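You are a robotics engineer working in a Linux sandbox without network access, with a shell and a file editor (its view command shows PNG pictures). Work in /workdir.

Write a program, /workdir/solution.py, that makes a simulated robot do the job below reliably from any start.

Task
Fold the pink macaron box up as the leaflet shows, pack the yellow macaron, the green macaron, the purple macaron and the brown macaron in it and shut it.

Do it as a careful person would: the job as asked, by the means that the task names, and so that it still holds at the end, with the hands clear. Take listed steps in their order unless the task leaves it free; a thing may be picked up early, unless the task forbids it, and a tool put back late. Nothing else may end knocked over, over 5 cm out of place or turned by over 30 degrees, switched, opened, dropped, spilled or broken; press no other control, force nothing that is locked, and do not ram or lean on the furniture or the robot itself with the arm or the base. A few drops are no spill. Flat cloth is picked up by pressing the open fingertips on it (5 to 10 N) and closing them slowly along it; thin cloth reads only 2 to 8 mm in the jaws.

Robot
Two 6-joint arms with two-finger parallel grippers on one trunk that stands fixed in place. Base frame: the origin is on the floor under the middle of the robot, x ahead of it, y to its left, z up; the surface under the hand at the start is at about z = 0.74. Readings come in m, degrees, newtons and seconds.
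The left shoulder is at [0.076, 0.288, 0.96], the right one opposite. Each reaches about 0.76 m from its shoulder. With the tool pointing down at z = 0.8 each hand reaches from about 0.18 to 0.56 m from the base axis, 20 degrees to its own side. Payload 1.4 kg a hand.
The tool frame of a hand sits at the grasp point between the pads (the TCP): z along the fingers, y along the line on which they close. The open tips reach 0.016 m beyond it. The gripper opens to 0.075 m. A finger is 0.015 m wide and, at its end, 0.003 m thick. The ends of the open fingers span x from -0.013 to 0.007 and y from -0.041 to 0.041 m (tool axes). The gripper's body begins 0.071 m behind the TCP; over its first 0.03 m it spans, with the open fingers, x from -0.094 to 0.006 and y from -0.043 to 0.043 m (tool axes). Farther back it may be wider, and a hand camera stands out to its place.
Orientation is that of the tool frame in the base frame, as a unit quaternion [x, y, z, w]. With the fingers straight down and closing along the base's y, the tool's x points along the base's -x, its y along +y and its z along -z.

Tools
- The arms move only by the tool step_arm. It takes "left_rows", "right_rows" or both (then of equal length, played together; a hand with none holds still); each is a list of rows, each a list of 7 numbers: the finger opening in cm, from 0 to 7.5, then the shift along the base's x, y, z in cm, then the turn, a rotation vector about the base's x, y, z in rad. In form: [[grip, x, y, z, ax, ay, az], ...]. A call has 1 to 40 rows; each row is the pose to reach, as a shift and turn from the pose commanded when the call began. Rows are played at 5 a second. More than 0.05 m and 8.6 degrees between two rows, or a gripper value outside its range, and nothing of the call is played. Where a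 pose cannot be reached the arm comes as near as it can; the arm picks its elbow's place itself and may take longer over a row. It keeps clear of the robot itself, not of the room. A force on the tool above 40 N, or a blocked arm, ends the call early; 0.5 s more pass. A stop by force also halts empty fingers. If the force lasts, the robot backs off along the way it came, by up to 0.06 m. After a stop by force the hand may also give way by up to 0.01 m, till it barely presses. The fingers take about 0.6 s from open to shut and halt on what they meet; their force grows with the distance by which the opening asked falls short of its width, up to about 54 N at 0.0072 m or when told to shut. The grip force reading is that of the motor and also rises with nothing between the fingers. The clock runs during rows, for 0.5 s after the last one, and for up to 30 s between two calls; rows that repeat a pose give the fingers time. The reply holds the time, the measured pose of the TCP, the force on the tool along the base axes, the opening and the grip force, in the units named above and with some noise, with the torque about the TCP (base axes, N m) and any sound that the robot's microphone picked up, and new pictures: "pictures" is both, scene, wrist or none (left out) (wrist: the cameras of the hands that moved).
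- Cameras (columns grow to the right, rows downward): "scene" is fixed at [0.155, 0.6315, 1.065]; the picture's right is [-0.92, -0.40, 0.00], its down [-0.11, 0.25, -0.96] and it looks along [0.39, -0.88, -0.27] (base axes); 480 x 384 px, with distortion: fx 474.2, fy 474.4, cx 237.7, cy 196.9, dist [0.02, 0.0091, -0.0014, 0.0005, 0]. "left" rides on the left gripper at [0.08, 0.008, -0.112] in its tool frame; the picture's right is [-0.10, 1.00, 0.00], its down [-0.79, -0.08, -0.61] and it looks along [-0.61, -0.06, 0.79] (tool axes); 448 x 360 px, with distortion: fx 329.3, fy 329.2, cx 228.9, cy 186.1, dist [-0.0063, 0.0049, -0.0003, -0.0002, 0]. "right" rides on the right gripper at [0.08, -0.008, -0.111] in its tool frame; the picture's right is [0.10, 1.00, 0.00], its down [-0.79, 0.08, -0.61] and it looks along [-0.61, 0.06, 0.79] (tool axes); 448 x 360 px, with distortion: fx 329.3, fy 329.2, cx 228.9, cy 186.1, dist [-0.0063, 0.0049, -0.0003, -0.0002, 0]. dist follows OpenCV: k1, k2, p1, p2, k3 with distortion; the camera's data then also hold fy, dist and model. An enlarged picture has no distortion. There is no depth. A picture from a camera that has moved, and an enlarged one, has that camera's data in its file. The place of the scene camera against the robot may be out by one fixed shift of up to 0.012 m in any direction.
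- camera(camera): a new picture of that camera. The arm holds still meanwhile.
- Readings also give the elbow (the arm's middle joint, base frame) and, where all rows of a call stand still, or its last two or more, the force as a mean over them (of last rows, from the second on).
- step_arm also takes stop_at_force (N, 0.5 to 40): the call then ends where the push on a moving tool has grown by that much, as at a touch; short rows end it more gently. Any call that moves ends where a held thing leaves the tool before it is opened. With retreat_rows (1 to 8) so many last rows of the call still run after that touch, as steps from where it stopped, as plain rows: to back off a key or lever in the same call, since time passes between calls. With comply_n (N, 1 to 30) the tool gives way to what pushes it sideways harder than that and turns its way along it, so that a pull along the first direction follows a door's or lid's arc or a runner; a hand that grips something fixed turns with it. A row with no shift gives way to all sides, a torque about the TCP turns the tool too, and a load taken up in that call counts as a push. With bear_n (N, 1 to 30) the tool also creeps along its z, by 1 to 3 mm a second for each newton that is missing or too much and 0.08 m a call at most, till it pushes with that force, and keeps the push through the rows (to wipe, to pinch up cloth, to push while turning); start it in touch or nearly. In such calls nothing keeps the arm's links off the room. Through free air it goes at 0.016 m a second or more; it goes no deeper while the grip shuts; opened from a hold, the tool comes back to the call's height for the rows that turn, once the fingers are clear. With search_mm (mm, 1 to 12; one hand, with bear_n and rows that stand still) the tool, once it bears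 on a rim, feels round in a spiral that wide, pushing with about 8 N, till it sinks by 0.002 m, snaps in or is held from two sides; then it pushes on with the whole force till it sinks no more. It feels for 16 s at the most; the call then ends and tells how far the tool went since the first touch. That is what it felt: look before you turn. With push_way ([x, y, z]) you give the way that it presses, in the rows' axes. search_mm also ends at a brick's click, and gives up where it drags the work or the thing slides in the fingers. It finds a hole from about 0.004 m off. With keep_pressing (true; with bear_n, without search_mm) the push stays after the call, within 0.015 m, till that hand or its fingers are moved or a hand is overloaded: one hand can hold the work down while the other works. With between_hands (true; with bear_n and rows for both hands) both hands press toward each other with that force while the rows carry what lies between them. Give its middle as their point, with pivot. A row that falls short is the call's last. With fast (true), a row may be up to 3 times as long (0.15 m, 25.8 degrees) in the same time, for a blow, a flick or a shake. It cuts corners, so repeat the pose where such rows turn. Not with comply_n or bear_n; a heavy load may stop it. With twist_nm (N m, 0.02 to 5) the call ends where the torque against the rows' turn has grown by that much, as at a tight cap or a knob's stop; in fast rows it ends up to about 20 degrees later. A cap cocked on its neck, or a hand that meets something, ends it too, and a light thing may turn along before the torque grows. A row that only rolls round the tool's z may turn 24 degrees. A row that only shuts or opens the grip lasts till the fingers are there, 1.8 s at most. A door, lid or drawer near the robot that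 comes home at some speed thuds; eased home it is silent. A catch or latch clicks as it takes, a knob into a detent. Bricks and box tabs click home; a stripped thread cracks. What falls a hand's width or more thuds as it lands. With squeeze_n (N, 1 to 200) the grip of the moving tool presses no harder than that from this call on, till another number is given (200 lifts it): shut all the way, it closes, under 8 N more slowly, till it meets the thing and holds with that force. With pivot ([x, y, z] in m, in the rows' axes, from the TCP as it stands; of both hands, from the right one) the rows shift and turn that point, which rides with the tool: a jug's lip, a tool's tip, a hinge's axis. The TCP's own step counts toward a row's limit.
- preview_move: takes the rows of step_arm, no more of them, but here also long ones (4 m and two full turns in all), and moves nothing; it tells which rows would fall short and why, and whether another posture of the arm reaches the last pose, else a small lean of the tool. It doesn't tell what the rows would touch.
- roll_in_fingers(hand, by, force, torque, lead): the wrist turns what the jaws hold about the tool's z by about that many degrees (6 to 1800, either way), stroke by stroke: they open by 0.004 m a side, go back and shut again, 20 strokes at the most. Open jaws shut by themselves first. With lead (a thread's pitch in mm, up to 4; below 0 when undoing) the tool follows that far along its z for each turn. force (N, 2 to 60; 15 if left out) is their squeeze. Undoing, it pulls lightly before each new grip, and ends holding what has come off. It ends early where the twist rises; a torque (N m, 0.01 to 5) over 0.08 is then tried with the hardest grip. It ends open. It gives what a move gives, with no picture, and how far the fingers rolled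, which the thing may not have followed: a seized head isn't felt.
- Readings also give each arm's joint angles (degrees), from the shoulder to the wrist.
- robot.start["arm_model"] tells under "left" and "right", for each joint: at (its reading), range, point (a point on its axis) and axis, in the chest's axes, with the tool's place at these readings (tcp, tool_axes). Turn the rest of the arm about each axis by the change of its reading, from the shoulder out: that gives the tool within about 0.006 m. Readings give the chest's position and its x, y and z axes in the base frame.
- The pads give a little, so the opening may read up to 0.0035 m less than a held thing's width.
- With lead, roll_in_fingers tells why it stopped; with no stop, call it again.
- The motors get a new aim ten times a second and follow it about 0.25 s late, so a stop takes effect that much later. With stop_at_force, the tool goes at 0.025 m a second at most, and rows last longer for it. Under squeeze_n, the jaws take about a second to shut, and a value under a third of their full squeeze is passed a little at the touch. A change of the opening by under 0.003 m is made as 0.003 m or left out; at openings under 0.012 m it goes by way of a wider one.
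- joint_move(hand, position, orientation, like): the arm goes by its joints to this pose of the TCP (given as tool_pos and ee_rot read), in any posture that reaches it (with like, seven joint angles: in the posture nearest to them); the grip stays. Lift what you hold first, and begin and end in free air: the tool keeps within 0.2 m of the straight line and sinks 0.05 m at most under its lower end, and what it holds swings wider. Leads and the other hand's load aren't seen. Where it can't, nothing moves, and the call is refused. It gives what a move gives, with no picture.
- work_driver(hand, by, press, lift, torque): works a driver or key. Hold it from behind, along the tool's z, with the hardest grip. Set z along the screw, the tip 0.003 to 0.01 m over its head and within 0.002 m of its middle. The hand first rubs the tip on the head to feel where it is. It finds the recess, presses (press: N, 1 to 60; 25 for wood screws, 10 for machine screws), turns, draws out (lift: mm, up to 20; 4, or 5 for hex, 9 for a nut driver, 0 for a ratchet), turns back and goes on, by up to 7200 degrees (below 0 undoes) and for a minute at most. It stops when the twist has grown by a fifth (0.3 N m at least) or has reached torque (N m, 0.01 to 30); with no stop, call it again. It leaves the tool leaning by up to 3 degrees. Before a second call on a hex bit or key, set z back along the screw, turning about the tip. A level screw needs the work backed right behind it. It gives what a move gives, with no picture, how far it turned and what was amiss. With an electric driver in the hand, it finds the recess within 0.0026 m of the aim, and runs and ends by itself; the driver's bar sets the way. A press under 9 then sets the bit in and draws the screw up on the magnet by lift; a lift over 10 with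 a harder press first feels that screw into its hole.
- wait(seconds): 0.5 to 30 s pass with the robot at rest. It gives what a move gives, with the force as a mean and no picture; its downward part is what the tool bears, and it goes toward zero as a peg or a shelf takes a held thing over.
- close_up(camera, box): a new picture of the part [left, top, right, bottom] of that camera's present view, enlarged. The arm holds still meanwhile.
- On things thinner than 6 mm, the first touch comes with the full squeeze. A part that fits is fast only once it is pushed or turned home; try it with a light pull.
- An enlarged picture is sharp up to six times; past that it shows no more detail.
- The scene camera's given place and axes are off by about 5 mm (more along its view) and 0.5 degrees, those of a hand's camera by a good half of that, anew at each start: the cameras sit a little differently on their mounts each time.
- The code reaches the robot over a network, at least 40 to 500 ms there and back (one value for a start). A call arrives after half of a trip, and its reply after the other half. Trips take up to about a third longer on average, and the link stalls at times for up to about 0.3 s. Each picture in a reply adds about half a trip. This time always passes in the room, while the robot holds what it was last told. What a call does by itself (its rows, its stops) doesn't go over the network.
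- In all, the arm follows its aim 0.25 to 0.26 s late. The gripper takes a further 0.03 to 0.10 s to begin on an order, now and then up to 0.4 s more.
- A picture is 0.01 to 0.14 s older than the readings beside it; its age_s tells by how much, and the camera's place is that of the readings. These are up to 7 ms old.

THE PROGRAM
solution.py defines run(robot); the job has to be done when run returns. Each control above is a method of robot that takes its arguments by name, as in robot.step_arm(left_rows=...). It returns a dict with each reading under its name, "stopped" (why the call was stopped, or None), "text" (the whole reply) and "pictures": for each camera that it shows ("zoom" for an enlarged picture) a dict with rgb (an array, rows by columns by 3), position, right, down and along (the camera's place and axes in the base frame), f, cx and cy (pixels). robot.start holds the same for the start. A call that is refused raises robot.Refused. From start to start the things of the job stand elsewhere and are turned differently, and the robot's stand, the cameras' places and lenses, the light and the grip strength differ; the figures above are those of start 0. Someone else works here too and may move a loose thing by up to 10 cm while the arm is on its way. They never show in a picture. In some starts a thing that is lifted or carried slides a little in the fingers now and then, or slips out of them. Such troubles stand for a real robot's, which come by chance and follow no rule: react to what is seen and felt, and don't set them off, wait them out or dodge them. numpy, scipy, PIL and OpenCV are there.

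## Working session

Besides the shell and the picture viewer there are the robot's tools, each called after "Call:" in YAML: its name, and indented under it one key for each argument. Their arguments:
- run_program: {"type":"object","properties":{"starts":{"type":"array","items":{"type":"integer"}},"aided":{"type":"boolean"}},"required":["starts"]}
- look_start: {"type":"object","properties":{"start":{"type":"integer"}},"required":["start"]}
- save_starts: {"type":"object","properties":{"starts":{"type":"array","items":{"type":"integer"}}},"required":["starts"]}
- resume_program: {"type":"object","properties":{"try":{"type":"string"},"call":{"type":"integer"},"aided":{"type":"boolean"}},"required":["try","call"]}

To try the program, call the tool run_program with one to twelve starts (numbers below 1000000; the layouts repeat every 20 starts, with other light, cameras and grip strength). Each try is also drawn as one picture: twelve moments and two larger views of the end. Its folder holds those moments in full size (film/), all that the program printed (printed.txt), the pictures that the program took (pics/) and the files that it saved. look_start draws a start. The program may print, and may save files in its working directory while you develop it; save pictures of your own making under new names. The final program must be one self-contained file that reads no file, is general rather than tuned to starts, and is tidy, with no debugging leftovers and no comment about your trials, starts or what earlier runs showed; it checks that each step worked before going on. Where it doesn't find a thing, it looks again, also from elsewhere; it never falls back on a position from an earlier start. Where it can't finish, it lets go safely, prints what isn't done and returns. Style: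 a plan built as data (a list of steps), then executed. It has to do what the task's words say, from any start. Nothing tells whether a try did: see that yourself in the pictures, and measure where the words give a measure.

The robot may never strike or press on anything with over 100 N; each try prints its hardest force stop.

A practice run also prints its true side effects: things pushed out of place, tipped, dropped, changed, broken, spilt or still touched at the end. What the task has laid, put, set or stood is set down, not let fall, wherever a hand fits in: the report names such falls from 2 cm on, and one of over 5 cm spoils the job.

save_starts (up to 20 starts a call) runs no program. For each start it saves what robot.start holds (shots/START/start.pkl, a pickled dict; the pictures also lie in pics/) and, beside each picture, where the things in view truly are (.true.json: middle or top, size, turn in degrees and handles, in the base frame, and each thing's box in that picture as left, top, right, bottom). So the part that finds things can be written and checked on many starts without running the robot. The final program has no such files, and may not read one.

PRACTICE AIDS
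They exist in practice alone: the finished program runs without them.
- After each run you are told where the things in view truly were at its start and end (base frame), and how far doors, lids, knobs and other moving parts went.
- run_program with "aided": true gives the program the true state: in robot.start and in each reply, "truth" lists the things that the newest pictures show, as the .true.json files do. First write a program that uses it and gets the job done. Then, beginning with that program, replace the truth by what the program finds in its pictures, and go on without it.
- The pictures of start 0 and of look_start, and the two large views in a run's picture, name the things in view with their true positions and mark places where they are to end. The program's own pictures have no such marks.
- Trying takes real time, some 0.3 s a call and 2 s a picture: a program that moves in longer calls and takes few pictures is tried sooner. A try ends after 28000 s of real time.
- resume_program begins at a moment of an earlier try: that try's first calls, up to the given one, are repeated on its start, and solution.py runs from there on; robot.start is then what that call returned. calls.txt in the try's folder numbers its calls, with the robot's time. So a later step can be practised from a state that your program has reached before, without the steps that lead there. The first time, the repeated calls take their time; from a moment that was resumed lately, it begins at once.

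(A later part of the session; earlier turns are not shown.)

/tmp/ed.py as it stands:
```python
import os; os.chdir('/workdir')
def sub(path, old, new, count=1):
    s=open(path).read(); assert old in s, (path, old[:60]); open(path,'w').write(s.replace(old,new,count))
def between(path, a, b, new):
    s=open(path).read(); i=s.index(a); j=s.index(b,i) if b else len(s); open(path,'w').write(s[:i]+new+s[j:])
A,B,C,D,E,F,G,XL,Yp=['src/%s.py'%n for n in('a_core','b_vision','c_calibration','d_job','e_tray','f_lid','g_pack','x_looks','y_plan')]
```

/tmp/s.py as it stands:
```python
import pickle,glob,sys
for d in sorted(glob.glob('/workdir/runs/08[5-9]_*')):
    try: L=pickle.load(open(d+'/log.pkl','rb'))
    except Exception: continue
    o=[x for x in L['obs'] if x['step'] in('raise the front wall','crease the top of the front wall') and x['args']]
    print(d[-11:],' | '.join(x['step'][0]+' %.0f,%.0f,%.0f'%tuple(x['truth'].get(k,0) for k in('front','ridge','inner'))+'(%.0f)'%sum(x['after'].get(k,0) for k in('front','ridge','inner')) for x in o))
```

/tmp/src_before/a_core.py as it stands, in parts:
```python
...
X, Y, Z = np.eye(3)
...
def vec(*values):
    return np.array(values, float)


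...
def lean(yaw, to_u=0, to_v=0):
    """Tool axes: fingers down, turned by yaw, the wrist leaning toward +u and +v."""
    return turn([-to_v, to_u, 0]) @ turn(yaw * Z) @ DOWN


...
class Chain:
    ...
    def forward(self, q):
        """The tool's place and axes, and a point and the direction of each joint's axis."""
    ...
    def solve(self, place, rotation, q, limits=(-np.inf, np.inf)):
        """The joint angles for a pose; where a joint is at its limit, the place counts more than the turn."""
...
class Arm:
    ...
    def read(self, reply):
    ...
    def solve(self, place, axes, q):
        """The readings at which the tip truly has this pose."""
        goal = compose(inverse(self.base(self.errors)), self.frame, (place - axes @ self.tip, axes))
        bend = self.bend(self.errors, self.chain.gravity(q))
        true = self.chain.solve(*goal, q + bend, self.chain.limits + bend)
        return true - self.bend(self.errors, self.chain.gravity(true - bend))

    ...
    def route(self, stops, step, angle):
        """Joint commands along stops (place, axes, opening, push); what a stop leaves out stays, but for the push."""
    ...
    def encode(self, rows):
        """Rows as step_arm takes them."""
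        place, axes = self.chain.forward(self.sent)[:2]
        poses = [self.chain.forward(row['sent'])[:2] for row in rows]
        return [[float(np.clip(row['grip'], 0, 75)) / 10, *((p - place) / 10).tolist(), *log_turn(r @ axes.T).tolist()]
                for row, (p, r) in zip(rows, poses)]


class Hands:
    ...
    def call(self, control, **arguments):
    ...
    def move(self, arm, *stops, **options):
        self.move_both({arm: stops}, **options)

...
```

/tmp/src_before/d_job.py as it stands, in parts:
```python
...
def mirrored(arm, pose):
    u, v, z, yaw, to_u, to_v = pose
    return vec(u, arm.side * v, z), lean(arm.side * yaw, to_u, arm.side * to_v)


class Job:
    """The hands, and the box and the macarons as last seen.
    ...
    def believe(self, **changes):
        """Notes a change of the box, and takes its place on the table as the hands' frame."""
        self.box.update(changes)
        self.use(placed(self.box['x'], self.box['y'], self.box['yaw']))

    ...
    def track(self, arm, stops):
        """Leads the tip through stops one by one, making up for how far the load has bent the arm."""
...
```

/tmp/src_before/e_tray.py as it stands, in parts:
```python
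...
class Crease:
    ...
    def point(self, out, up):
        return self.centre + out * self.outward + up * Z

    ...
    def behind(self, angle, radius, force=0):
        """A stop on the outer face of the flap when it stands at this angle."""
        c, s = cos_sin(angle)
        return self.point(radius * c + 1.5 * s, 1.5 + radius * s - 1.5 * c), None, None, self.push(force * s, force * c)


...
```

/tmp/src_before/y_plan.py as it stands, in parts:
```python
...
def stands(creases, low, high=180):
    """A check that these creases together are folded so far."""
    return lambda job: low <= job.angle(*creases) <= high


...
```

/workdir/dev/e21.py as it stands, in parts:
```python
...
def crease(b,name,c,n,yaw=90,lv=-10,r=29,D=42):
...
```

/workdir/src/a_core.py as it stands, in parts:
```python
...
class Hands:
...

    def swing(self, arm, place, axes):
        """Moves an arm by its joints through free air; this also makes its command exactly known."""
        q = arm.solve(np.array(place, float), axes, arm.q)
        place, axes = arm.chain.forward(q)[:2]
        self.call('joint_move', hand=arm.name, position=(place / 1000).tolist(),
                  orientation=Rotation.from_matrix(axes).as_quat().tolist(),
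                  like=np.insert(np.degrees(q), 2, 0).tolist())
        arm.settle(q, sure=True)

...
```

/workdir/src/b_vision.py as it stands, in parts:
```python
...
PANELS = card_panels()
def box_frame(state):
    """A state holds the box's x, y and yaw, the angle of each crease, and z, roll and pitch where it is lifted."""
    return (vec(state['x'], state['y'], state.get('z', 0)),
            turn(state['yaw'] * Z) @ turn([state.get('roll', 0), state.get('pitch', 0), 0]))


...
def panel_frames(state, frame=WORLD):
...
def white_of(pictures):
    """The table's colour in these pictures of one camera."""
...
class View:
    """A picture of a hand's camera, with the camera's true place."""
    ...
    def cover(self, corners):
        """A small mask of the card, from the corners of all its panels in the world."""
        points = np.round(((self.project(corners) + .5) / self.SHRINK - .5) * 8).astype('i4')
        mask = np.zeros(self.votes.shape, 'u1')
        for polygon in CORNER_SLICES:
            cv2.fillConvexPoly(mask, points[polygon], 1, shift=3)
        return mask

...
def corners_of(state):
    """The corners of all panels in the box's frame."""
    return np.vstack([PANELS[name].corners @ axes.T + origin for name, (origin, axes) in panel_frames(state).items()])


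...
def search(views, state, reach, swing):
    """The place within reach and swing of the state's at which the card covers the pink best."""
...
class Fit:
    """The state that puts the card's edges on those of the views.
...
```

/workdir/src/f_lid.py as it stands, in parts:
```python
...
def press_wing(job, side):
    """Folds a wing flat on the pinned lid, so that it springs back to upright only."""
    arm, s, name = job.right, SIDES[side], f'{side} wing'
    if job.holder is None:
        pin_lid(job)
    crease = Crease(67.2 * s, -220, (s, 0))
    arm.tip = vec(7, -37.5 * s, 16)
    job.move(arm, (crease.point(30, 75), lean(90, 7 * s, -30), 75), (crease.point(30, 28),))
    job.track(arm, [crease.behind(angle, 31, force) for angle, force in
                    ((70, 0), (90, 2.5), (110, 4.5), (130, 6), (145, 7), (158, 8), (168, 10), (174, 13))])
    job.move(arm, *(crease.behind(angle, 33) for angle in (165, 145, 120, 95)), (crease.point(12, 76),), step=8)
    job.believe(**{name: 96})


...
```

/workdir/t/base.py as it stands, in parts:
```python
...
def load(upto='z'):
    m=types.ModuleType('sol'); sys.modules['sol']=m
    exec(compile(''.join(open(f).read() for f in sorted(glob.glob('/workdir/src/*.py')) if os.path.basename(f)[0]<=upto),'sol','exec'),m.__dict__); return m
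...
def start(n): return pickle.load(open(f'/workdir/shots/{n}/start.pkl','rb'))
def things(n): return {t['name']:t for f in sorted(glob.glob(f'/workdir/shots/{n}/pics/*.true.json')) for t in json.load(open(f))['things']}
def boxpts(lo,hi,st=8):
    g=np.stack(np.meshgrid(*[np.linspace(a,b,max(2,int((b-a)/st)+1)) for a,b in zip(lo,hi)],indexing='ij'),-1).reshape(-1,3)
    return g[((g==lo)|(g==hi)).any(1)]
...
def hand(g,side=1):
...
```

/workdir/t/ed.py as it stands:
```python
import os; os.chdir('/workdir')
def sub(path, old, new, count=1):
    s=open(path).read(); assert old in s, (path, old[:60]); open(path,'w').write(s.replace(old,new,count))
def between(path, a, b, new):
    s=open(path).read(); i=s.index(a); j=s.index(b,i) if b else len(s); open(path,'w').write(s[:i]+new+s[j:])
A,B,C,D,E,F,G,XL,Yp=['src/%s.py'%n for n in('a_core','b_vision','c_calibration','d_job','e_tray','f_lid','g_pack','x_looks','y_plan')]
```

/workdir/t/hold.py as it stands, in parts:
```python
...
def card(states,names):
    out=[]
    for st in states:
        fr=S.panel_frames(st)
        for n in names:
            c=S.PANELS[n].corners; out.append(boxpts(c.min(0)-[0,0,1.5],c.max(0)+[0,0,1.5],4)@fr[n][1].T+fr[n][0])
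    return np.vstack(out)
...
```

```bash
cd /workdir/t; cat > guard.py <<'E'
from base import *
from scipy.spatial import cKDTree
S=load()
def parts(a,q,g):
    t,R,P,A=a.chain.forward(q); X,nf=hand(g,a.side)
    l=[P[1],P[2],P[3],t+R@[-42.5,0,-167],t+R@[-42.5,0,-131]]
    return X@R.T+t,X,[x+(y-x)*np.linspace(0,1,25)[:,None] for x,y in zip(l,l[1:])]
def margins(job,x,y,on=None,u=37,z=14,s=-1,ln=(90,7,-30),v=-220):
    job.believe(x=x,y=y,yaw=0); L,R=job.arms
    for a in job.arms: a.tip=S.FINGERTIP; a.frame=S.WORLD; a.q=a.solve(*S.mirrored(a,S.HOME),a.chain.rest)
    job.believe()
    sp,ax=S.mirrored(L,on or S.ON_LID); ql=L.solve(sp+3*S.Z,ax,L.q); ql=L.solve(sp+3*S.Z,ax,ql)
    R.tip=S.vec(7,-37.5*s,16); ax=S.lean(ln[0],ln[1]*s,ln[2]); qr=R.solve(S.vec(u*s,v,z),ax,R.q); qr=R.solve(S.vec(u*s,v,z),ax,qr)
    Wl,Xl,Ll=parts(L,ql,0); Wr,Xr,Lr=parts(R,qr,75)
    d,i=cKDTree(Wl).query(Wr); j=d.argmin()
    lk=np.array([[np.linalg.norm(a[:,None]-b,axis=2).min() for b in Lr] for a in Ll])
    hl=[cKDTree(Wl).query(b)[0].min() for b in Lr]; hr=[cKDTree(Wr).query(b)[0].min() for b in Ll]
    return 'hands %.0f'%d[j],Xl[i[j]].round(),Xr[j].round(),'links %.0f'%lk.min(),np.unravel_index(lk.argmin(),lk.shape)+np.zeros(2),'Lhand-Rlinks %.0f'%min(hl),'Rhand-Llinks %.0f'%min(hr),np.degrees(ql).round(),np.degrees(qr).round()
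def setup(run):
    D=pickle.load(open(f'/workdir/runs/{run}/log.pkl','rb')); job=S.Job(types.SimpleNamespace(start=D['start']))
    for a in job.arms: vars(a).update(D['arms'][a.name])
    return job
if __name__=='__main__':
  for r,x in (('093_start64',320),('093_start63',320),('093_start65',318),('093_start66',320),('093_start69',322),('093_start70',318),('093_start73',322),('092_start56',315),('092_start76',313),('093_start68',353)):
    print(r,*margins(setup(r),x,58))
  print(*margins(setup('093_start64'),320,58,u=46,z=27))
E
python3 guard.py; sed -n '/== 19/,/== 20/p' ../runs/093_start70/log.txt | cut -c1-130
```

```text
093_start64 hands 2 [-69. -43. -71.] [-75. -55. -38.] links 151 [3. 3.] Lhand-Rlinks 99 Rhand-Llinks 63 [ 50.  45. 102.   7.  74.  53.] [ 23.  15. 143.   5.  68. -69.]
093_start63 hands 10 [  6. -43. -71.] [-83.  38. -44.] links 160 [3. 3.] Lhand-Rlinks 104 Rhand-Llinks 79 [ 49.  44. 104.   3.  71.  50.] [ 22.  14. 144.   3.  67. -61.]
093_start65 hands 29 [  6. -43. -71.] [-91.  38. -51.] links 178 [3. 3.] Lhand-Rlinks 121 Rhand-Llinks 96 [ 47.  45. 103.  10.  69.  53.] [ 20.  18. 140.  10.  64. -63.]
093_start66 hands 16 [  6. -43. -71.] [-83.  38. -44.] links 169 [3. 3.] Lhand-Rlinks 112 Rhand-Llinks 90 [ 48.  45. 103.   6.  70.  50.] [ 20.  16. 143.   5.  65. -58.]
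093_start69 hands 29 [-44. -43. -71.] [-67. -38. -31.] links 179 [3. 3.] Lhand-Rlinks 122 Rhand-Llinks 85 [ 47.  47. 100.  12.  72.  54.] [ 20.  15. 143.   4.  61. -66.]
093_start70 hands 9 [-61. -43. -71.] [-59. -51. -24.] links 161 [3. 3.] Lhand-Rlinks 108 Rhand-Llinks 65 [ 49.  45. 102.   6.  72.  52.] [ 23.  12. 147.  -1.  65. -68.]
093_start73 hands 17 [-69. -43. -71.] [-75. -55. -38.] links 168 [3. 3.] Lhand-Rlinks 116 Rhand-Llinks 78 [ 48.  45. 103.   7.  73.  50.] [ 21.  15. 143.   6.  63. -67.]
092_start56 hands 30 [  6. -43. -71.] [-83.  38. -44.] links 180 [3. 3.] Lhand-Rlinks 122 Rhand-Llinks 96 [ 48.  44. 104.   7.  69.  53.] [ 19.  15. 143.   8.  63. -63.]
092_start76 hands 28 [  6. -43. -71.] [-83.  38. -44.] links 179 [3. 3.] Lhand-Rlinks 122 Rhand-Llinks 96 [ 48.  44. 105.   7.  69.  52.] [ 20.  16. 143.   8.  63. -63.]
093_start68 hands 15 [-52. -43. -71.] [-83. -38. -44.] links 165 [3. 3.] Lhand-Rlinks 108 Rhand-Llinks 82 [46. 48. 97.  9. 69. 51.] [ 18.  21. 134.  12.  65. -69.]
hands 8 [-61. -43. -71.] [-67. -53. -31.] links 156 [3. 3.] Lhand-Rlinks 106 Rhand-Llinks 62 [ 50.  45. 102.   7.  74.  53.] [ 24.  11. 144.   8.  68. -69.]
421 == 19 crease the near wing t=828
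421 -- try 1
422    press_wing r aim [ -97.2 -220.    28. ] off [-3.9 -1.8 -1.2] felt [-1. -0.  2.] ff [0. 0. 0.] w74.9 g0 T0.4
423    track r aim [ -79.2 -220.    30.1] off [-1.3 -0.7 -0.9] felt [ 4.  1. -4.] ff [0. 0. 0.] w74.9 g0 T-0.4
424    track r aim [ -64.9 -219.2   33.3] off [-4.1 -1.5 -0.9] felt [ 5.  1. -4.] ff [2.5 0.  0. ] w74.9 g0 T-0.4
425    track r aim [ -54.  -218.7   32. ] off [-6.  -3.2 -0.7] felt [ 7.  2. -4.] ff [ 4.2  0.  -1.5] w74.9 g0 T-0.8
426    track r aim [ -42.8 -217.1   27. ] off [-3.2 -3.7 -1.7] felt [ 4.  1. -4.] ff [ 4.6  0.  -3.9] w74.9 g0 T-0.1
427    track r aim [ -39.  -216.5   22. ] off [-3.2 -3.4 -2. ] felt [ 5. -1. -4.] ff [ 4.   0.  -5.7] w74.9 g0 T-0.3
428    track r aim [ -35.7 -216.6   16.4] off [-0.3 -3.  -0.8] felt [ 1. -0. -6.] ff [ 3.   0.  -7.4] w74.9 g0 T0.8
429    track r aim [ -36.3 -216.9   10.4] off [ 2.9 -2.  -1.4] felt [-0. -2. -5.] ff [ 2.1  0.  -9.8] w74.9 g0 T1.5
430    track r aim [ -38.6 -217.8    7.5] off [ 6.5  0.1 -1.4] felt [-2. -1. -8.] ff [  1.4   0.  -12.9] w74.9 g0 T2.6
431    press_wing r aim [ -79.2 -220.    76. ] off [2.5 0.4 0.9] felt [-1.  1. -1.] ff [0. 0. 0.] w74.9 g0 T-0.1
432    rise r aim [ -42.2 -215.1   95. ] off [ 3.  -0.2  0.4] felt [1. 1. 0.] ff [0. 0. 0.] w74.9 g0 T-0.6
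433    park r aim [ -30. -290.  130.] off [1.2 0.3 1.4] felt [ 4.  1. -2.] ff [0. 0. 0.] w74.9 g0 T-0.4
434 OBS 26 183 0.69 x=319(316) y=55(55) yaw=0(1) nbe=84(89) inn=96(88) bac=12(8) 0s
434 == 20 let the lid go t=851
```

```bash
cd /workdir/t; cat > guard2.py <<'E'
from guard import *
J=[setup(r) for r in('093_start64','093_start63','093_start70','093_start73')]
def tray(job,on):
    fr=S.panel_frames(dict(far=90,near=90,front=90,ridge=90,inner=90,back=8,**{f'{s} {e} ear':88 for s in('far','near') for e in('front','back')}),S.box_frame(dict(x=0,y=0,yaw=0,roll=8,z=10.6)))
    T=np.vstack([boxpts(p.corners.min(0),p.corners.max(0),5)@fr[n][1].T+fr[n][0] for n,p in S.PANELS.items() if 'ear' in n or n in('far','near')])
    sp,ax=S.mirrored(job.left,on); X,nf=hand(0,1); W=(X-S.FINGERTIP)@ax.T+sp+3*S.Z
    return cKDTree(T).query(W)[0].min()
for on,ln in [(S.ON_LID,(90,7,-30)),((0,-163,0,0,-2,30),(90,7,-30)),((-16,-155,0,0,-2,30),(90,7,-30)),((-16,-163,0,0,-2,30),(90,7,-36)),((-16,-163,0,0,10,30),(90,7,-30)),((10,-163,0,0,10,30),(90,7,-30)),((-16,-163,0,20,-2,30),(90,7,-30)),((-16,-163,0,-20,-2,30),(90,7,-30)),((-16,-163,0,-90,-2,30),(90,7,-30)),((-16,-163,0,-90,-2,40),(90,7,-30)),((0,-163,0,-90,0,40),(90,7,-30)),((0,-163,0,-60,0,38),(90,7,-30)),((-16,-163,0,0,-2,30),(90,14,-30)),((-16,-163,0,0,-2,30),(100,7,-30)),((-16,-163,0,0,-2,30),(80,7,-30))]:
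    out=[]
    for s in(1,-1):
        m=[margins(j,320,58,on,u,z,s,ln) for j in J for u,z in((79,30),(54,32),(44,27),(35,16),(37,9))]
        out+=['s',s,'hands',min(int(x[0].split()[1]) for x in m),'links',min(int(x[3].split()[1]) for x in m),'elb',max(x[-1][2] for x in m)]
    print(on,ln,*out,'tray %.0f'%tray(J[0],on),m[0][-2])
E
python3 guard2.py
```

```text
(-16, -163, 0, 0, -2, 30) (90, 7, -30) s 1 hands 1 links 146 elb 132.0 s -1 hands 4 links 150 elb 154.0 tray 9 [ 50.  45. 102.   7.  74.  53.]
(0, -163, 0, 0, -2, 30) (90, 7, -30) s 1 hands 2 links 147 elb 132.0 s -1 hands 4 links 154 elb 154.0 tray 10 [49. 47. 99.  9. 73. 51.]
(-16, -155, 0, 0, -2, 30) (90, 7, -30) s 1 hands 3 links 154 elb 132.0 s -1 hands 8 links 157 elb 154.0 tray 10 [ 49.  44. 104.   6.  74.  52.]
(-16, -163, 0, 0, -2, 30) (90, 7, -36) s 1 hands 6 links 161 elb 133.0 s -1 hands 12 links 164 elb 157.0 tray 9 [ 50.  45. 102.   7.  74.  53.]
(-16, -163, 0, 0, 10, 30) (90, 7, -30) s 1 hands 2 links 148 elb 132.0 s -1 hands 4 links 158 elb 154.0 tray 4 [47. 52. 90. 21. 64. 50.]
(10, -163, 0, 0, 10, 30) (90, 7, -30) s 1 hands 2 links 153 elb 132.0 s -1 hands 4 links 169 elb 154.0 tray 5 [45. 56. 82. 26. 63. 47.]
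(-16, -163, 0, 20, -2, 30) (90, 7, -30) s 1 hands 11 links 160 elb 132.0 s -1 hands 13 links 163 elb 154.0 tray 2 [ 49.  45. 106.   4.  74.  72.]
(-16, -163, 0, -20, -2, 30) (90, 7, -30) s 1 hands 1 links 133 elb 132.0 s -1 hands 0 links 136 elb 154.0 tray 11 [ 52.  45. 100.   9.  75.  34.]
(-16, -163, 0, -90, -2, 30) (90, 7, -30) s 1 hands 0 links 118 elb 132.0 s -1 hands 1 links 108 elb 154.0 tray 38 [ 58.  42. 101.   8.  78. -30.]
(-16, -163, 0, -90, -2, 40) (90, 7, -30) s 1 hands 0 links 141 elb 132.0 s -1 hands 1 links 134 elb 154.0 tray 27 [ 56.  40. 112.  -9.  72. -29.]
(0, -163, 0, -90, 0, 40) (90, 7, -30) s 1 hands 1 links 136 elb 132.0 s -1 hands 0 links 133 elb 154.0 tray 27 [ 53.  42. 108.  -4.  69. -31.]
(0, -163, 0, -60, 0, 38) (90, 7, -30) s 1 hands 0 links 133 elb 132.0 s -1 hands 1 links 136 elb 154.0 tray 11 [ 51.  45. 102.   1.  68.  -4.]
(-16, -163, 0, 0, -2, 30) (90, 14, -30) s 1 hands 1 links 149 elb 123.0 s -1 hands 6 links 155 elb 161.0 tray 9 [ 50.  45. 102.   7.  74.  53.]
(-16, -163, 0, 0, -2, 30) (100, 7, -30) s 1 hands 1 links 152 elb 134.0 s -1 hands 2 links 147 elb 156.0 tray 9 [ 50.  45. 102.   7.  74.  53.]
(-16, -163, 0, 0, -2, 30) (80, 7, -30) s 1 hands 1 links 142 elb 129.0 s -1 hands 6 links 154 elb 153.0 tray 9 [ 50.  45. 102.   7.  74.  53.]
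```

```bash
cd /workdir/t; grep -rh -A3 "preview" ../runs/*/printed.txt | head -12; sed -n 1,75p ../src/e_tray.py; cat mk.py
```

```text
# ---------------------------------------------------------------- the sides and their ears

class Crease:
    """A crease on the table, seen in the plane of the finger that folds it."""

    def __init__(self, u, v, outward):
        self.centre, self.outward = vec(u, v, 0), vec(*outward, 0)

    def point(self, out, up):
        return self.centre + out * self.outward + up * Z

    def push(self, inward, up):
        return up * Z - inward * self.outward

    def behind(self, angle, radius, force=0):
        """A stop on the outer face of the flap when it stands at this angle."""
        c, s = cos_sin(angle)
        return self.point(radius * c + 1.5 * s, 1.5 + radius * s - 1.5 * c), None, None, self.push(force * s, force * c)


def reach_table(job, arm, crease, width, tip, axes):
    """Sets the tip down just outside a flap's edge, and takes the height felt there as the crease's."""
    arm.tip = tip
    job.move(arm, (crease.point(width + 7, 85), axes, 75), (crease.point(width + 7, 25),))
    crease.centre[2] = job.touch(arm, crease.point(width + 5, 3.5))


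def pry(job, arm, crease, width, angle):
    """Lifts a flat flap by the friction of the pad on its edge, so far that a gap stays under it."""
    height = 2
    for out, force in ((5, 0), (2, 0), (-1, 0), (-1, 1.5), (-1, 3)):
        for _ in range(3):
            job.move(arm, (crease.point(width + out, height), None, None, crease.push(force, 0)), step=1.5)
            miss = arm.at()[2] - crease.centre[2] - 2
            height -= .6 * miss
            if abs(miss) < .7:
                break
    job.move(arm, (crease.point(width - 1, height - 3), None, None, crease.push(3, 0)), step=1, hold=2)

    def arc(z, force=16, extra=0):
        s = z / width
        c = np.sqrt(1 - s * s)
        return crease.point((width - 1) * c, z + extra), None, None, crease.push(force * c, np.interp(z, [0, 14], [-3, 4]) - force * s)

    top, pinned = width * cos_sin(angle)[1], job.holder.aimed()
    job.move_both({arm: [arc(0)], job.holder: [(pinned, None, None, crease.push(-7.2, -26))]}, hold=2)
    extra = 0
    for heights in (np.arange(.4, 6, .4), *(z + np.arange(4.) for z in np.arange(6, top - 2, 4))):
        job.move(arm, *(arc(z, extra=extra) for z in heights), step=3, hold=0)
        miss = arc(heights[-1])[0] - arm.felt()[1]
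        extra += np.clip(.8 * miss[2], -2, 4)
        if miss @ crease.outward > 14:
            break
    z = heights[-1]
    job.move_both({arm: [arc(z, 0), (crease.point(width + 9, z),), (crease.point(width + 7, z + 6),), (crease.point(width - 8, z + 30),)],
                   job.holder: [(pinned, None, None, -23 * Z)]}, step=6)


def fold_side(job, side):
    """Gets under a side and folds it well past upright, since it springs back."""
    arm, s = job.right, SIDES[side]
    crease = Crease(71.5 * s, -32, (s, 0))

    def get_ready():
        station(job, arm, side)
        reach_table(job, arm, crease, 48, vec(7, -37.5 * s, 16), lean(90, 7 * s, -30))

    if job.angle(side) < 9:
        get_ready()
        pry(job, arm, crease, 48, 34)
        job.inspect(arm, ALONG, grid({side: (0, 30)}))
        if job.angle(side) < 4.5:
            return
"mk.py [res=RUN_START:step] [last=N] [trust=1] [film=cam,u,v,z,size,fn,fn..] [final=1]"
import sys,glob,pickle
o=dict(a.split('=') for a in sys.argv[1:]); src=''.join(open(f).read() for f in sorted(glob.glob('/workdir/src/*.py')))
if not o.get('final'):
    st=s0=None
    if 'res' in o:
        r,i=o['res'].split(':'); d=f'/workdir/runs/{r}/'; z=pickle.load(open(d+'states.pkl','rb'))[int(i)]; st=pickle.dumps(z); print('resume',r,'call',z['n'])
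        s0=pickle.load(open(d+'log.pkl','rb'))['start']; s0={k:v for k,v in s0.items() if k not in('text','truth')}; s0['pictures']={c:{k:v for k,v in p.items() if k!='rgb'} for c,p in s0['pictures'].items()}
    f=o.get('film'); f=f and f.split(','); f=f and (f[0],[float(x) for x in f[1:4]],float(f[4]),f[5:])
    src+=open('/workdir/t/harness.py').read()+f"STATE={st!r}\nSTART0=_pk.loads({pickle.dumps(s0)!r})\nLAST={o.get('last')}\nTRUST={o.get('trust',0)}\nFILM={f!r}\n"+(open(o['extra']).read() if 'extra' in o else '')
open('/workdir/solution.py','w').write(src)
```

```bash
cd /workdir/t; cat > /tmp/e2.py <<'E'
exec(open('/workdir/t/ed.py').read())
sub(A,'''    def swing(self, arm, place, axes):''','''    def reaches(self, arm, *stops):
        """Whether the robot would let an arm follow these stops, as the other one stands."""
        rows = arm.encode(arm.route(stops, 45, 8))
        return 'short by' not in self.call('preview_move', **{f'{arm.name}_rows': rows})['text']

    def swing(self, arm, place, axes):''')
sub(F,'''    job.move(arm, (crease.point(30, 75), lean(90, 7 * s, -30), 75), (crease.point(30, 28),))
''','''    choices = [lean(90, to_u * s, to_v) for to_u, to_v in ((7, -30), (6, -34), (5, -38), (4, -42))]
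    over, beside, deepest = crease.point(30, 75), crease.point(30, 28), crease.point(-38, 10) + 6 * Y
    axes = next((axes for axes in choices if job.hands.reaches(arm, (over, axes, 75), (beside,), (deepest,))), choices[2])
    job.move(arm, (over, axes, 75), (beside,))
''')
sub(F,"(-16, -163, 0, 0, -2, 30)","(-16, -161, 0, 0, -2, 30)")
E
python3 /tmp/e2.py; python3 mk.py res=093_start64:18 last=21
```

```text
resume 093_start64 call 412
```

Call:
resume_program:
  try: "093_start64"
  call: 412
  aided: true

```text
start 64: the program ran to its end; ended at 1038 s after 156 calls; force stops 0; side effects: none; picture: runs/097_start64/film.png
truly, at the start (base frame, m): pink macaron box middle [0.355, 0.013, 0.741], turned 162.0 degrees; macaron middle [0.546, 0.011, 0.757], turned -89.0 degrees; pink macaron box inside top [0.354, 0.011, 0.743], turned 162.0 degrees; macaron middle [0.545, 0.091, 0.757], turned -49.0 degrees; macaron middle [0.544, 0.171, 0.757], turned -9.0 degrees; macaron middle [0.543, 0.251, 0.757], turned 31.0 degrees; pink macaron box right back ear middle [0.233, -0.052, 0.741], turned to 0.0 degrees (shut 90.0, open 0.0); pink macaron box back wall middle [0.323, -0.083, 0.741], turned to -0.0 degrees (shut 90.0, open 0.0); pink macaron box right lid wing middle [0.211, -0.149, 0.741], turned to 0.0 degrees (shut 90.0, open 0.0); pink macaron box lid middle [0.293, -0.173, 0.741], turned to -0.0 degrees (shut 90.0, open 0.0); pink macaron box right front ear middle [0.296, 0.14, 0.741], turned to -0.0 degrees (shut 90.0, open 0.0); pink macaron box right side middle [0.264, 0.043, 0.741], turned to -0.0 degrees (shut 90.0, open 0.0); pink macaron box wall top middle [0.395, 0.135, 0.741], turned to -0.0 degrees (shut 90.0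, open 0.0); pink macaron box front wall middle [0.386, 0.109, 0.741], turned to -0.0 degrees (shut 90.0, open 0.0); pink macaron box inner wall middle [0.403, 0.16, 0.741], turned to 0.0 degrees (shut 90.0, open 0.0); pink macaron box left back ear middle [0.414, -0.112, 0.741], turned to 0.0 degrees (shut 90.0, open 0.0)
truly, at the end (base frame, m): pink macaron box middle [0.315, 0.061, 0.741], turned 179.0 degrees; macaron middle [0.546, 0.011, 0.757], turned -89.0 degrees; pink macaron box inside top [0.315, 0.059, 0.743], turned 179.0 degrees; macaron middle [0.545, 0.091, 0.757], turned -49.0 degrees; macaron middle [0.544, 0.171, 0.757], turned -9.0 degrees; macaron middle [0.543, 0.251, 0.757], turned 31.0 degrees; pink macaron box wall top middle [0.316, 0.134, 0.79], turned to 89.1 degrees (shut 90.0, open 0.0); pink macaron box front wall middle [0.316, 0.137, 0.766], turned to 89.4 degrees (shut 90.0, open 0.0); pink macaron box right front ear middle [0.274, 0.135, 0.766], turned to 89.6 degrees (shut 90.0, open 0.0); pink macaron box inner wall middle [0.316, 0.13, 0.766], turned to 90.0 degrees (shut 90.0, open 0.0); pink macaron box left front ear middle [0.359, 0.133, 0.766], turned to 89.6 degrees (shut 90.0, open 0.0); pink macaron box right side middle [0.243, 0.062, 0.766], turned to 89.5 degrees (shut 90.0, open 0.0); pink macaron box left side middle [0.387, 0.059, 0.766], turned to 89.2 degrees (shut 90.0, open 0.0); pink macaron box lid flap middle [0.311, -0.209, 0.793], turned to 66.2 degrees (shut 90.0, open 0.0); pink macaron box right back ear middle [0.269, -0.013, 0.766], turned to 88.4 degrees (shut 90.0, open 0.0); pink macaron box right lid wing middle [0.247, -0.133, 0.781], turned to 95.2 degrees (shut 90.0, open 0.0)
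truly, parts that move: pink macaron box right back ear turns from 90 (shut) to 0 (open) degrees: 0 at the start, -78 to 167 on the way, 88.4 at the end; pink macaron box back wall turns from 90 (shut) to 0 (open) degrees: -0 at the start, -1.4 to 90.6 on the way, 10.4 at the end; pink macaron box right lid wing turns from 90 (shut) to 0 (open) degrees: 0 at the start, 0 to 172 on the way, 95.2 at the end; pink macaron box lid turns from 90 (shut) to 0 (open) degrees: -0 at the start, -1.7 to 10.9 on the way, -0.7 at the end; pink macaron box right front ear turns from 90 (shut) to 0 (open) degrees: -0 at the start, -78 to 166.8 on the way, 89.6 at the end; pink macaron box right side turns from 90 (shut) to 0 (open) degrees: -0 at the start, -0 to 161 on the way, 89.5 at the end; pink macaron box wall top turns from 90 (shut) to 0 (open) degrees: -0 at the start, -0 to 113 on the way, 89.1 at the end; pink macaron box front wall turns from 90 (shut) to 0 (open) degrees: -0 at the start, -0.3 to 90.5 on the way, 89.4 at the end
crease the near wing: a pose was out of reach
crease the near wing: a pose was out of reach
crease the near wing: a pose was out of reach
19x4 | x=315 y=61 yaw=-1 nbe=88 bac~10 nw=95 nfe=90 nea=90 rid=89 fro=89 inn=90 fbe~89 fla=66 fw~96 ffe=90 far=89
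```

```bash
cd /workdir/t; cat > light.py <<'E'
from base import *
import cv2
S=load(); rows=[]; ims={}
for n in range(1000,1060):
    st=start(n); job=S.Job(types.SimpleNamespace(start=st)); T=things(n)['pink macaron box']; state=dict(x=T['centre'][0]*1000,y=T['centre'][1]*1000,yaw=T['yaw']%360-180)
    for a in job.arms:
        p=dict(st['pictures'][a.name],q=a.q); a.white=S.white_of([p]); v=S.View(a,p)
        s=S.search([v],state,40,9); F=S.Fit([v],s,S.POSE_SPREADS,(20,14,9,5,3))
        o,ax=S.box_frame(F.state); m=cv2.resize(v.cover(S.corners_of(F.state)@ax.T+o),(448,360),interpolation=cv2.INTER_NEAREST); m=cv2.erode(m,np.ones((9,9)))>0
        ins=m&~v.dark&(cv2.dilate((v.dark*1).astype('u1'),np.ones((25,25)))==0)
        g=p['rgb'].astype('f4'); noise=np.median(abs(g-cv2.blur(g,(3,3)))[v.card]) if v.card.any() else 0
        rows.append((n,a.name[0],F.share,v.card[ins].mean(),np.percentile(v.colour[ins]@S.PINK,10),v.level,(g.max(2)>252).mean(),noise,*a.white)); ims[n,a.name[0]]=p['rgb']
pickle.dump((rows,ims),open('/tmp/light.pkl','wb'))
for k,name,rev in((2,'share',0),(3,'card',0),(4,'pink',0),(5,'level',0),(6,'sat',1),(7,'noise',1),(8,'red',0),(8,'red',1),(9,'green',0),(9,'green',1)):
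    print(name,*['%d%s:%.2f'%(r[0],r[1],r[k]) for r in sorted(rows,key=lambda r:r[k],reverse=rev)[:6]],'median %.2f'%np.median([r[k] for r in rows]))
E
python3 light.py
```

```text
/workdir/t/light.py:12: RuntimeWarning: Mean of empty slice.
  rows.append((n,a.name[0],F.share,v.card[ins].mean(),np.percentile(v.colour[ins]@S.PINK,10),v.level,(g.max(2)>252).mean(),noise,*a.white)); ims[n,a.name[0]]=p['rgb']
numpy/_core/_methods.py:144: RuntimeWarning: invalid value encountered in scalar divide
  ret = ret.dtype.type(ret / rcount)
Traceback (most recent call last):
  File "/workdir/t/light.py", line 12, in <module>
    rows.append((n,a.name[0],F.share,v.card[ins].mean(),np.percentile(v.colour[ins]@S.PINK,10),v.level,(g.max(2)>252).mean(),noise,*a.white)); ims[n,a.name[0]]=p['rgb']
                                                        ~~~~~~~~~~~~~^^^^^^^^^^^^^^^^^^^^^^^^^
IndexError: index -1 is out of bounds for axis 0 with size 0
```

```bash
cd /workdir; grep -E "!|==|TROUBLE|try|track r" runs/097_start64/log.txt | sed -n '/== 19/,$p' | sed 's/  */ /g' | cut -c1-250 | head -50;  grep "!" runs/097_start64/log.txt | head -3
```

```text
440 == 19 crease the near wing t=828
440 -- try 1
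441 ! every row is in reach
443 track r aim [ -79.2 -220. 30.1] off [-2.6 -1.3 -0.8] felt [ 4. 1. -4.] ff [0. 0. 0.] w74.9 g0 T-0.4
444 track r aim [ -64.2 -218.7 33.2] off [-5. -2.1 -1.2] felt [ 5. 2. -5.] ff [2.5 0. 0. ] w74.9 g1 T-0.5
445 track r aim [ -53.1 -218.1 32.2] off [-7.2 -3.5 -1.5] felt [ 8. 2. -4.] ff [ 4.2 0. -1.5] w74.9 g1 T-1.1
446 ! right hand out of reach, approached as far as the arm can: row 1 (row 1: the arm would meet the other arm; short by 0.005 m and 1.0 degrees)
446 track r aim [ -53. -219.8 31.1] off [0. 0. 0.] felt [ 3. 1. -2.] ff [0. 0. 0.] w74.9 g1 T-0.1
446 TROUBLE a pose was out of reach
462 -- try 2
476 ! every row is in reach
478 track r aim [ -79.2 -220. 30.1] off [-3.3 -0. -0.5] felt [ 4. 1. -3.] ff [0. 0. 0.] w74.9 g0 T-0.6
479 track r aim [ -63.4 -219.4 33.1] off [-6.1 -1.5 0.6] felt [ 6. 1. -3.] ff [2.5 0. 0. ] w74.9 g1 T-1.0
480 track r aim [ -52.1 -218.7 30.8] off [-6.2 -2.2 0.1] felt [ 6. 1. -5.] ff [ 4.2 0. -1.5] w74.9 g1 T-0.4
481 ! right hand out of reach, approached as far as the arm can: row 2 (row 2: the arm would meet the other arm; short by 0.005 m and 0.0 degrees)
481 track r aim [ -50. -219.7 29.7] off [0. 0. 0.] felt [ 6. 2. -3.] ff [0. 0. 0.] w74.9 g1 T-0.4
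481 TROUBLE a pose was out of reach
497 -- try 3
511 ! every row is in reach
513 track r aim [ -79.2 -220. 30.1] off [-3.5 0.7 -1.6] felt [ 5. 0. -3.] ff [0. 0. 0.] w74.9 g1 T-0.6
514 track r aim [ -62.7 -220.3 33.9] off [-3.9 -1.3 -0.5] felt [ 5. 1. -3.] ff [2.5 0. 0. ] w74.9 g1 T-0.9
515 track r aim [ -53.7 -219. 31.8] off [-5.4 -2.1 -1.2] felt [ 8. 1. -3.] ff [ 4.2 0. -1.5] w74.9 g1 T-1.1
516 ! right hand out of reach, approached as far as the arm can: row 3 (row 3: the arm would meet the other arm; short by 0.004 m and 0.0 degrees)
516 track r aim [ -48.2 -219.9 29.1] off [0. 0. 0.] felt [ 8. 2. -1.] ff [0. 0. 0.] w74.9 g1 T-1.2
516 TROUBLE a pose was out of reach
532 -- try 4
546 ! every row is in reach
548 track r aim [ -79.2 -220. 30.1] off [-2.9 -0.4 -1.4] felt [ 4. 2. -4.] ff [0. 0. 0.] w74.9 g0 T-0.4
549 track r aim [ -63.6 -219. 33.8] off [-1.8 -0.4 0.1] felt [ 2. -0. -2.] ff [2.5 0. 0. ] w74.9 g1 T-0.4
550 track r aim [ -55.6 -219.5 31.3] off [-1.8 -0.3 0.4] felt [ 5. -0. -2.] ff [ 4.2 0. -1.5] w74.9 g0 T-0.6
551 track r aim [ -46.5 -219.6 25.9] off [-0.4 -0.6 -0.8] felt [ 5. 1. -5.] ff [ 4.6 0. -3.9] w74.9 g0 T-0.2
552 track r aim [ -41.9 -219.4 21.1] off [-0.8 -1.5 -0.7] felt [ 5. 1. -4.] ff [ 4. 0. -5.7] w74.9 g0 T-0.5
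553 track r aim [ -38.2 -218.7 15.2] off [ 0.9 -1. -2.2] felt [ 4. 0. -4.] ff [ 3. 0. -7.4] w74.9 g0 T0.0
554 track r aim [ -37.7 -218.9 11.3] off [ 2.4 -0.1 -2.5] felt [ 2. -2. -2.] ff [ 2.1 0. -9.8] w74.9 g0 T0.5
555 track r aim [ -38.6 -219.7 8.6] off [ 5.9 1.1 -1.9] felt [-0. -2. -5.] ff [ 1.4 0. -12.9] w74.9 g0 T1.6
559 == 20 let the lid go t=1021
559 -- try 1
427    ! every row is in reach
441    ! every row is in reach
446    ! right hand out of reach, approached as far as the arm can: row 1 (row 1: the arm would meet the other arm; short by 0.005 m and 1.0 degrees)
```

```bash
cd /workdir/t; sed -i 's/        g=p\[.rgb.\].astype/        if ins.sum()<500: continue\n&/' light.py; python3 light.py
```

```text
share 1043l:0.86 1056l:0.86 1019l:0.89 1030l:0.89 1021l:0.90 1001l:0.90 median 0.97
card 1056l:0.97 1030l:0.99 1039r:0.99 1038l:0.99 1021r:0.99 1037l:0.99 median 1.00
pink 1012r:0.24 1044r:0.26 1034r:0.26 1055r:0.28 1039r:0.29 1013r:0.29 median 0.32
level 1051l:142.13 1054l:147.55 1053l:157.08 1023l:157.43 1038l:157.68 1057l:158.81 median 204.96
sat 1044r:0.34 1033l:0.19 1046l:0.10 1025r:0.08 1040l:0.03 1045r:0.03 median 0.00
noise 1022l:1.56 1007l:1.44 1041r:1.33 1050r:1.33 1000r:1.33 1004l:1.33 median 0.78
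red 1007l:1.00 1051l:1.02 1048r:1.02 1007r:1.03 1027l:1.04 1040r:1.05 median 1.09
red 1032l:1.15 1025r:1.15 1019r:1.15 1041r:1.15 1017r:1.14 1059r:1.14 median 1.09
green 1016l:1.00 1019r:1.00 1004l:1.00 1032l:1.00 1058l:1.00 1005l:1.00 median 1.02
green 1051l:1.04 1012r:1.03 1026r:1.03 1050r:1.03 1044l:1.03 1023r:1.03 median 1.02
```

```bash
cd /workdir/t; cat > /tmp/e3.py <<'E'
exec(open('/workdir/t/ed.py').read())
between(F,"    choices = [lean(90, to_u","    job.move(arm, *(crease.behind(angle, 33)",'''    stops = [crease.behind(angle, 31, force) for angle, force in
             ((70, 0), (90, 2.5), (110, 4.5), (130, 6), (145, 7), (158, 8), (168, 10), (174, 13))]
    farther = [(place + vec(-10 * s, 6, 0), *rest) for place, *rest in stops]
    for to_u, to_v in ((7, -30), (6, -34), (5, -38), (4, -42)):
        way = (crease.point(30, 75), lean(90, to_u * s, to_v), 75), (crease.point(30, 28),)
        if job.hands.reaches(arm, *way, *farther):
            break
    job.move(arm, *way)
    job.track(arm, stops)
''')
E
python3 /tmp/e3.py; sed -n '/^def press_wing/,/^def unpin/p' ../src/f_lid.py;  python3 mk.py res=093_start64:18 last=21
```

```text
def press_wing(job, side):
    """Folds a wing flat on the pinned lid, so that it springs back to upright only."""
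    arm, s, name = job.right, SIDES[side], f'{side} wing'
    if job.holder is None:
        pin_lid(job)
    crease = Crease(67.2 * s, -220, (s, 0))
    arm.tip = vec(7, -37.5 * s, 16)
    stops = [crease.behind(angle, 31, force) for angle, force in
             ((70, 0), (90, 2.5), (110, 4.5), (130, 6), (145, 7), (158, 8), (168, 10), (174, 13))]
    farther = [(place + vec(-10 * s, 6, 0), *rest) for place, *rest in stops]
    for to_u, to_v in ((7, -30), (6, -34), (5, -38), (4, -42)):
        way = (crease.point(30, 75), lean(90, to_u * s, to_v), 75), (crease.point(30, 28),)
        if job.hands.reaches(arm, *way, *farther):
            break
    job.move(arm, *way)
    job.track(arm, stops)
    job.move(arm, *(crease.behind(angle, 33) for angle in (165, 145, 120, 95)), (crease.point(12, 76),), step=8)
    job.believe(**{name: 96})


def unpin_lid(job):
resume 093_start64 call 412
```

```bash
cd /workdir/t; sed -i 's/rows = arm.encode(arm.route(stops, 45, 8))/rows = arm.encode(arm.route(stops, 45, 8)[-40:])/' ../src/a_core.py; python3 mk.py res=093_start64:18 last=21; ./tr 093_start63 8 1; ./tr 093_start68 6 1; cat ../src/g_pack.py
```

```text
resume 093_start64 call 412
566 steer l aim [535.1 12.9 36 ] off [1 -0.5 1 ] felt [7 -5 -2] w68.8 g0 T-0.7
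567 steer l aim [535.1 12.9 12.5] off [0.4 -0.3 0.7] felt [-0 0 -1] w68.8 g0 T0.9
568 pick_macaron l aim [535.1 12.9 12.5] off [1 -0.2 -0.8] felt [-0 0 -1] w44.8 g6 T1.2
569 pick_macaron l aim [535.1 12.9 62 ] off [1.8 -0.3 -1.3] felt [0 -0 3] w44.8 g6 T-1.9
570 pack_macaron l aim [-27 -30 62] off [3.9 -1.3 1.1] felt [-3 4 1] w44.8 g7 T0.6
571 OBS 38 58 0.69 x=277(280) y=-46(-45) yaw=-2(-3) nbe=85(89) rid=84(88) inn=96(91) bac=30(34) 1s
572 pack_macaron l aim [-27 -30 62] off [0.5 0.2 -1 ] felt [-2 4 1] w44.8 g7 T0.4
573 OBS 39 62 0.74 x=223(224) y=-66(-66) yaw=2(1) nbe=85(89) rid=84(88) inn=96(91) 0s
574 ! left hand out of reach, approached as far as the arm can: row 3 (row 3: the arm would meet the robot's body; short by 0.005 m and 0.0 degrees)
574 pack_macaron l aim [-22.9 -28.9 61.2] off [0 0 0] felt [1 -5 -0] w44.8 g6 T-0.6
92 pry r aim [118.5 -32 3.3] off [3.7 0.3 -0.8] felt [-4 -1 4] ff [-1.5 0 0 ] w75.1 g1 T-0.4
93 pry r aim [118.5 -32 3.7] off [3.6 0.1 -0.1] felt [-5 -1 2] ff [-3 0 0] w75.1 g0 T0.1
94 pry r aim [118.5 -32 0.8] off [-2.7 -3 -0.5] felt [2 4 -4] ff [-3 0 0] w75.1 g0 T1.5
95 pry r aim [118.5 -32 0.9] off [2.7 -0.7 0.4] felt [-10 2 -10] ff [-16 0 -3] w75.1 g0 T6.5
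95 pry l aim [-7.7 25.4 5.4] off [-2.4 -2 2.5] felt [5 -1 -21] ff [7.2 0 -26 ] w0.0 g40 T6.8
96 pry r aim [118.2 -32 6.5] off [6.5 -0.3 -2.8] felt [-14 -0 1] ff [-15.9 0 -2.1] w75.1 g0 T1.9
97 ! stopped in row 3 (left hand): F 40 N 
97 pry r aim [110.5 -38.6 1.7] off [0 0 0] felt [-2 0 -2] w74.8 g0 T0.9


# ---------------------------------------------------------------- the macarons

SLOTS = [vec(u, v, 3) for us, vs in (((27, -27), (-30, 26)), ((34, -34, 0), (-30, 26, -2))) for u in us for v in vs]
PACKING_X = 360
PEEK = (-15, 40, 145, 0, 10, 8)


def in_box(job, place):
    origin, axes = box_frame(job.box)
    return (place - origin) @ axes


def look_inside(job):
    """Notes which macarons lie in the box, and where."""
    job.park_away(job.hands.other(job.packer))
    job.park(job.packer, PEEK)
    view, = job.observe([job.packer])
    job.packed = {}
    for colour in MACARONS:
        for _, place in find_macarons(view, colour, 3):
            if abs(in_box(job, place)[:2]).max() < 58:
                job.packed.setdefault(colour, in_box(job, place))


def seek_macaron(job, colour):
    """Looks for a macaron from both sides, on the plate and before it."""
    views = []
    for arm in job.arms:
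        job.park_away(job.hands.other(arm))
        for x, yaw in ((job.plate - 130, -15), (job.plate - 130, 20), (300, 0)):
            job.park_away(arm, (x, 150, 220, yaw, -10, 20))
            views.append(job.hands.look(arm))
    place = place_macarons(views, job.row, 330).get(colour)
    if place is None:
        raise Trouble(f'the {colour} macaron was not seen')
    job.macarons[colour] = place


def make_way(job, place):
    """Brings the box to where both hands reach into it, and its lid is not in the way to this place."""
    u, v, _ = in_box(job, place)
    least = -50 if u > 135 else 130
    if job.carrying or v < least - 25 or abs(job.box['x'] - working_x(job, PACKING_X)) > 25 or abs(job.box['yaw']) > 10:
        job.park_away(job.right)
        take_box(job)
        carry_box(job, np.clip(min(place[1] - least, *(other[1] + 50 for other in job.macarons.values())), -150, 60), x=PACKING_X)
        release_box(job)


def hover_over(job, arm, colour, axes):
    """Brings the open fingers just over a macaron, looking again on the way; gives its place."""
    place = job.macarons.pop(colour)
    job.move(arm, (vec(*place[:2], 110) - 40 * X, axes, 70), step=40)
    for height in (70, 36, 36, 36):
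        job.move(arm, (place - height * axes[:, 2] + 6.5 * Z,), hold=2)
        found = [seen for _, seen in find_macarons(job.hands.look(arm), colour) if np.linalg.norm(seen - place) < 130]
        if not found:
            break
        moved, place = np.linalg.norm(found[0] - place), found[0]
        if height == 36 and moved < 5:
            return place
        if moved > 40:
            job.macarons[colour] = place
            break
        if moved > 15:
            job.rise(arm, 70)
    raise Trouble(f'the {colour} macaron is not where it was')


def stretch(arm, place):
    return np.linalg.norm((place - arm.chain.points[0])[:2])


def leaning_for(arm, place):
    """The hand leans back the more, the farther it reaches."""
    return np.interp(stretch(arm, place), [480, 600], [22, 36])


def check_load(job):
    if not 38 < job.loaded.width < 52:
        job.loaded = None
        raise Trouble('the macaron is not in the fingers')


def pick_macaron(job, colour):
    """Takes a macaron gently by its rim, and lifts it just over the box's walls."""
    arm = job.packer
    job.use(WORLD)
    place = hover_over(job, arm, colour, lean(0, -leaning_for(arm, job.macarons[colour])))
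    job.steer(arm, place + 30 * Z)
    job.steer(arm, place + 6.5 * Z)
    job.move(arm, (None, None, 0), hold=8, squeeze_n=3)
    job.loaded, job.taken_from = arm, place
    check_load(job)
    job.move(arm, (vec(*place[:2], 62),), step=12, hold=0)
    job.believe()


def set_down(job, place):
    """Lowers the macaron till it stands on this place, and lifts the open hand off it."""
    arm = job.loaded
    check_load(job)
    job.steer(arm, place + 40 * Z)
    check_load(job)
    job.steer(arm, place + 21 * Z)
    with suppress(Trouble):
        job.touch(arm, arm.aimed() - 4 * Z, 8)
    job.move(arm, (None, None, 54), hold=3)
    job.loaded = None
    job.move(arm, (vec(*arm.aimed()[:2], 60),), step=10)
    job.move(arm, (None, None, 75), squeeze_n=200)


def put_back(job):
    """Returns a macaron that is still in the hand to where it was taken from."""
    if job.loaded:
        job.use(WORLD)
        job.move(job.loaded, (vec(*job.taken_from[:2], 62), lean(0, -leaning_for(job.loaded, job.taken_from))), step=20)
        set_down(job, job.taken_from)
        job.believe()


def pack_macaron(job, colour):
    """Brings a macaron to a free place in the box."""
    put_back(job)
    job.fixed = [name for name in PANELS if name not in ('back', 'lid')]
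    if colour not in job.macarons:
        seek_macaron(job, colour)
    make_way(job, job.macarons[colour])
    arm = job.packer = min(job.arms, key=lambda arm: max(stretch(arm, job.macarons[colour]), stretch(arm, box_frame(job.box)[0]) + 70))
    look_inside(job)
    if colour in job.packed:
        return
    slot = max(SLOTS, key=lambda slot: min([47] + [np.linalg.norm(slot - other) for other in job.packed.values()]))
    pick_macaron(job, colour)
    leaning = min(leaning_for(arm, job.taken_from) - 8, np.interp(job.box['x'] + slot[0], [255, 340], [-3, 22]))
    job.hover(arm, (vec(*slot[:2], 62), lean(0, -leaning)))
    set_down(job, slot)
```

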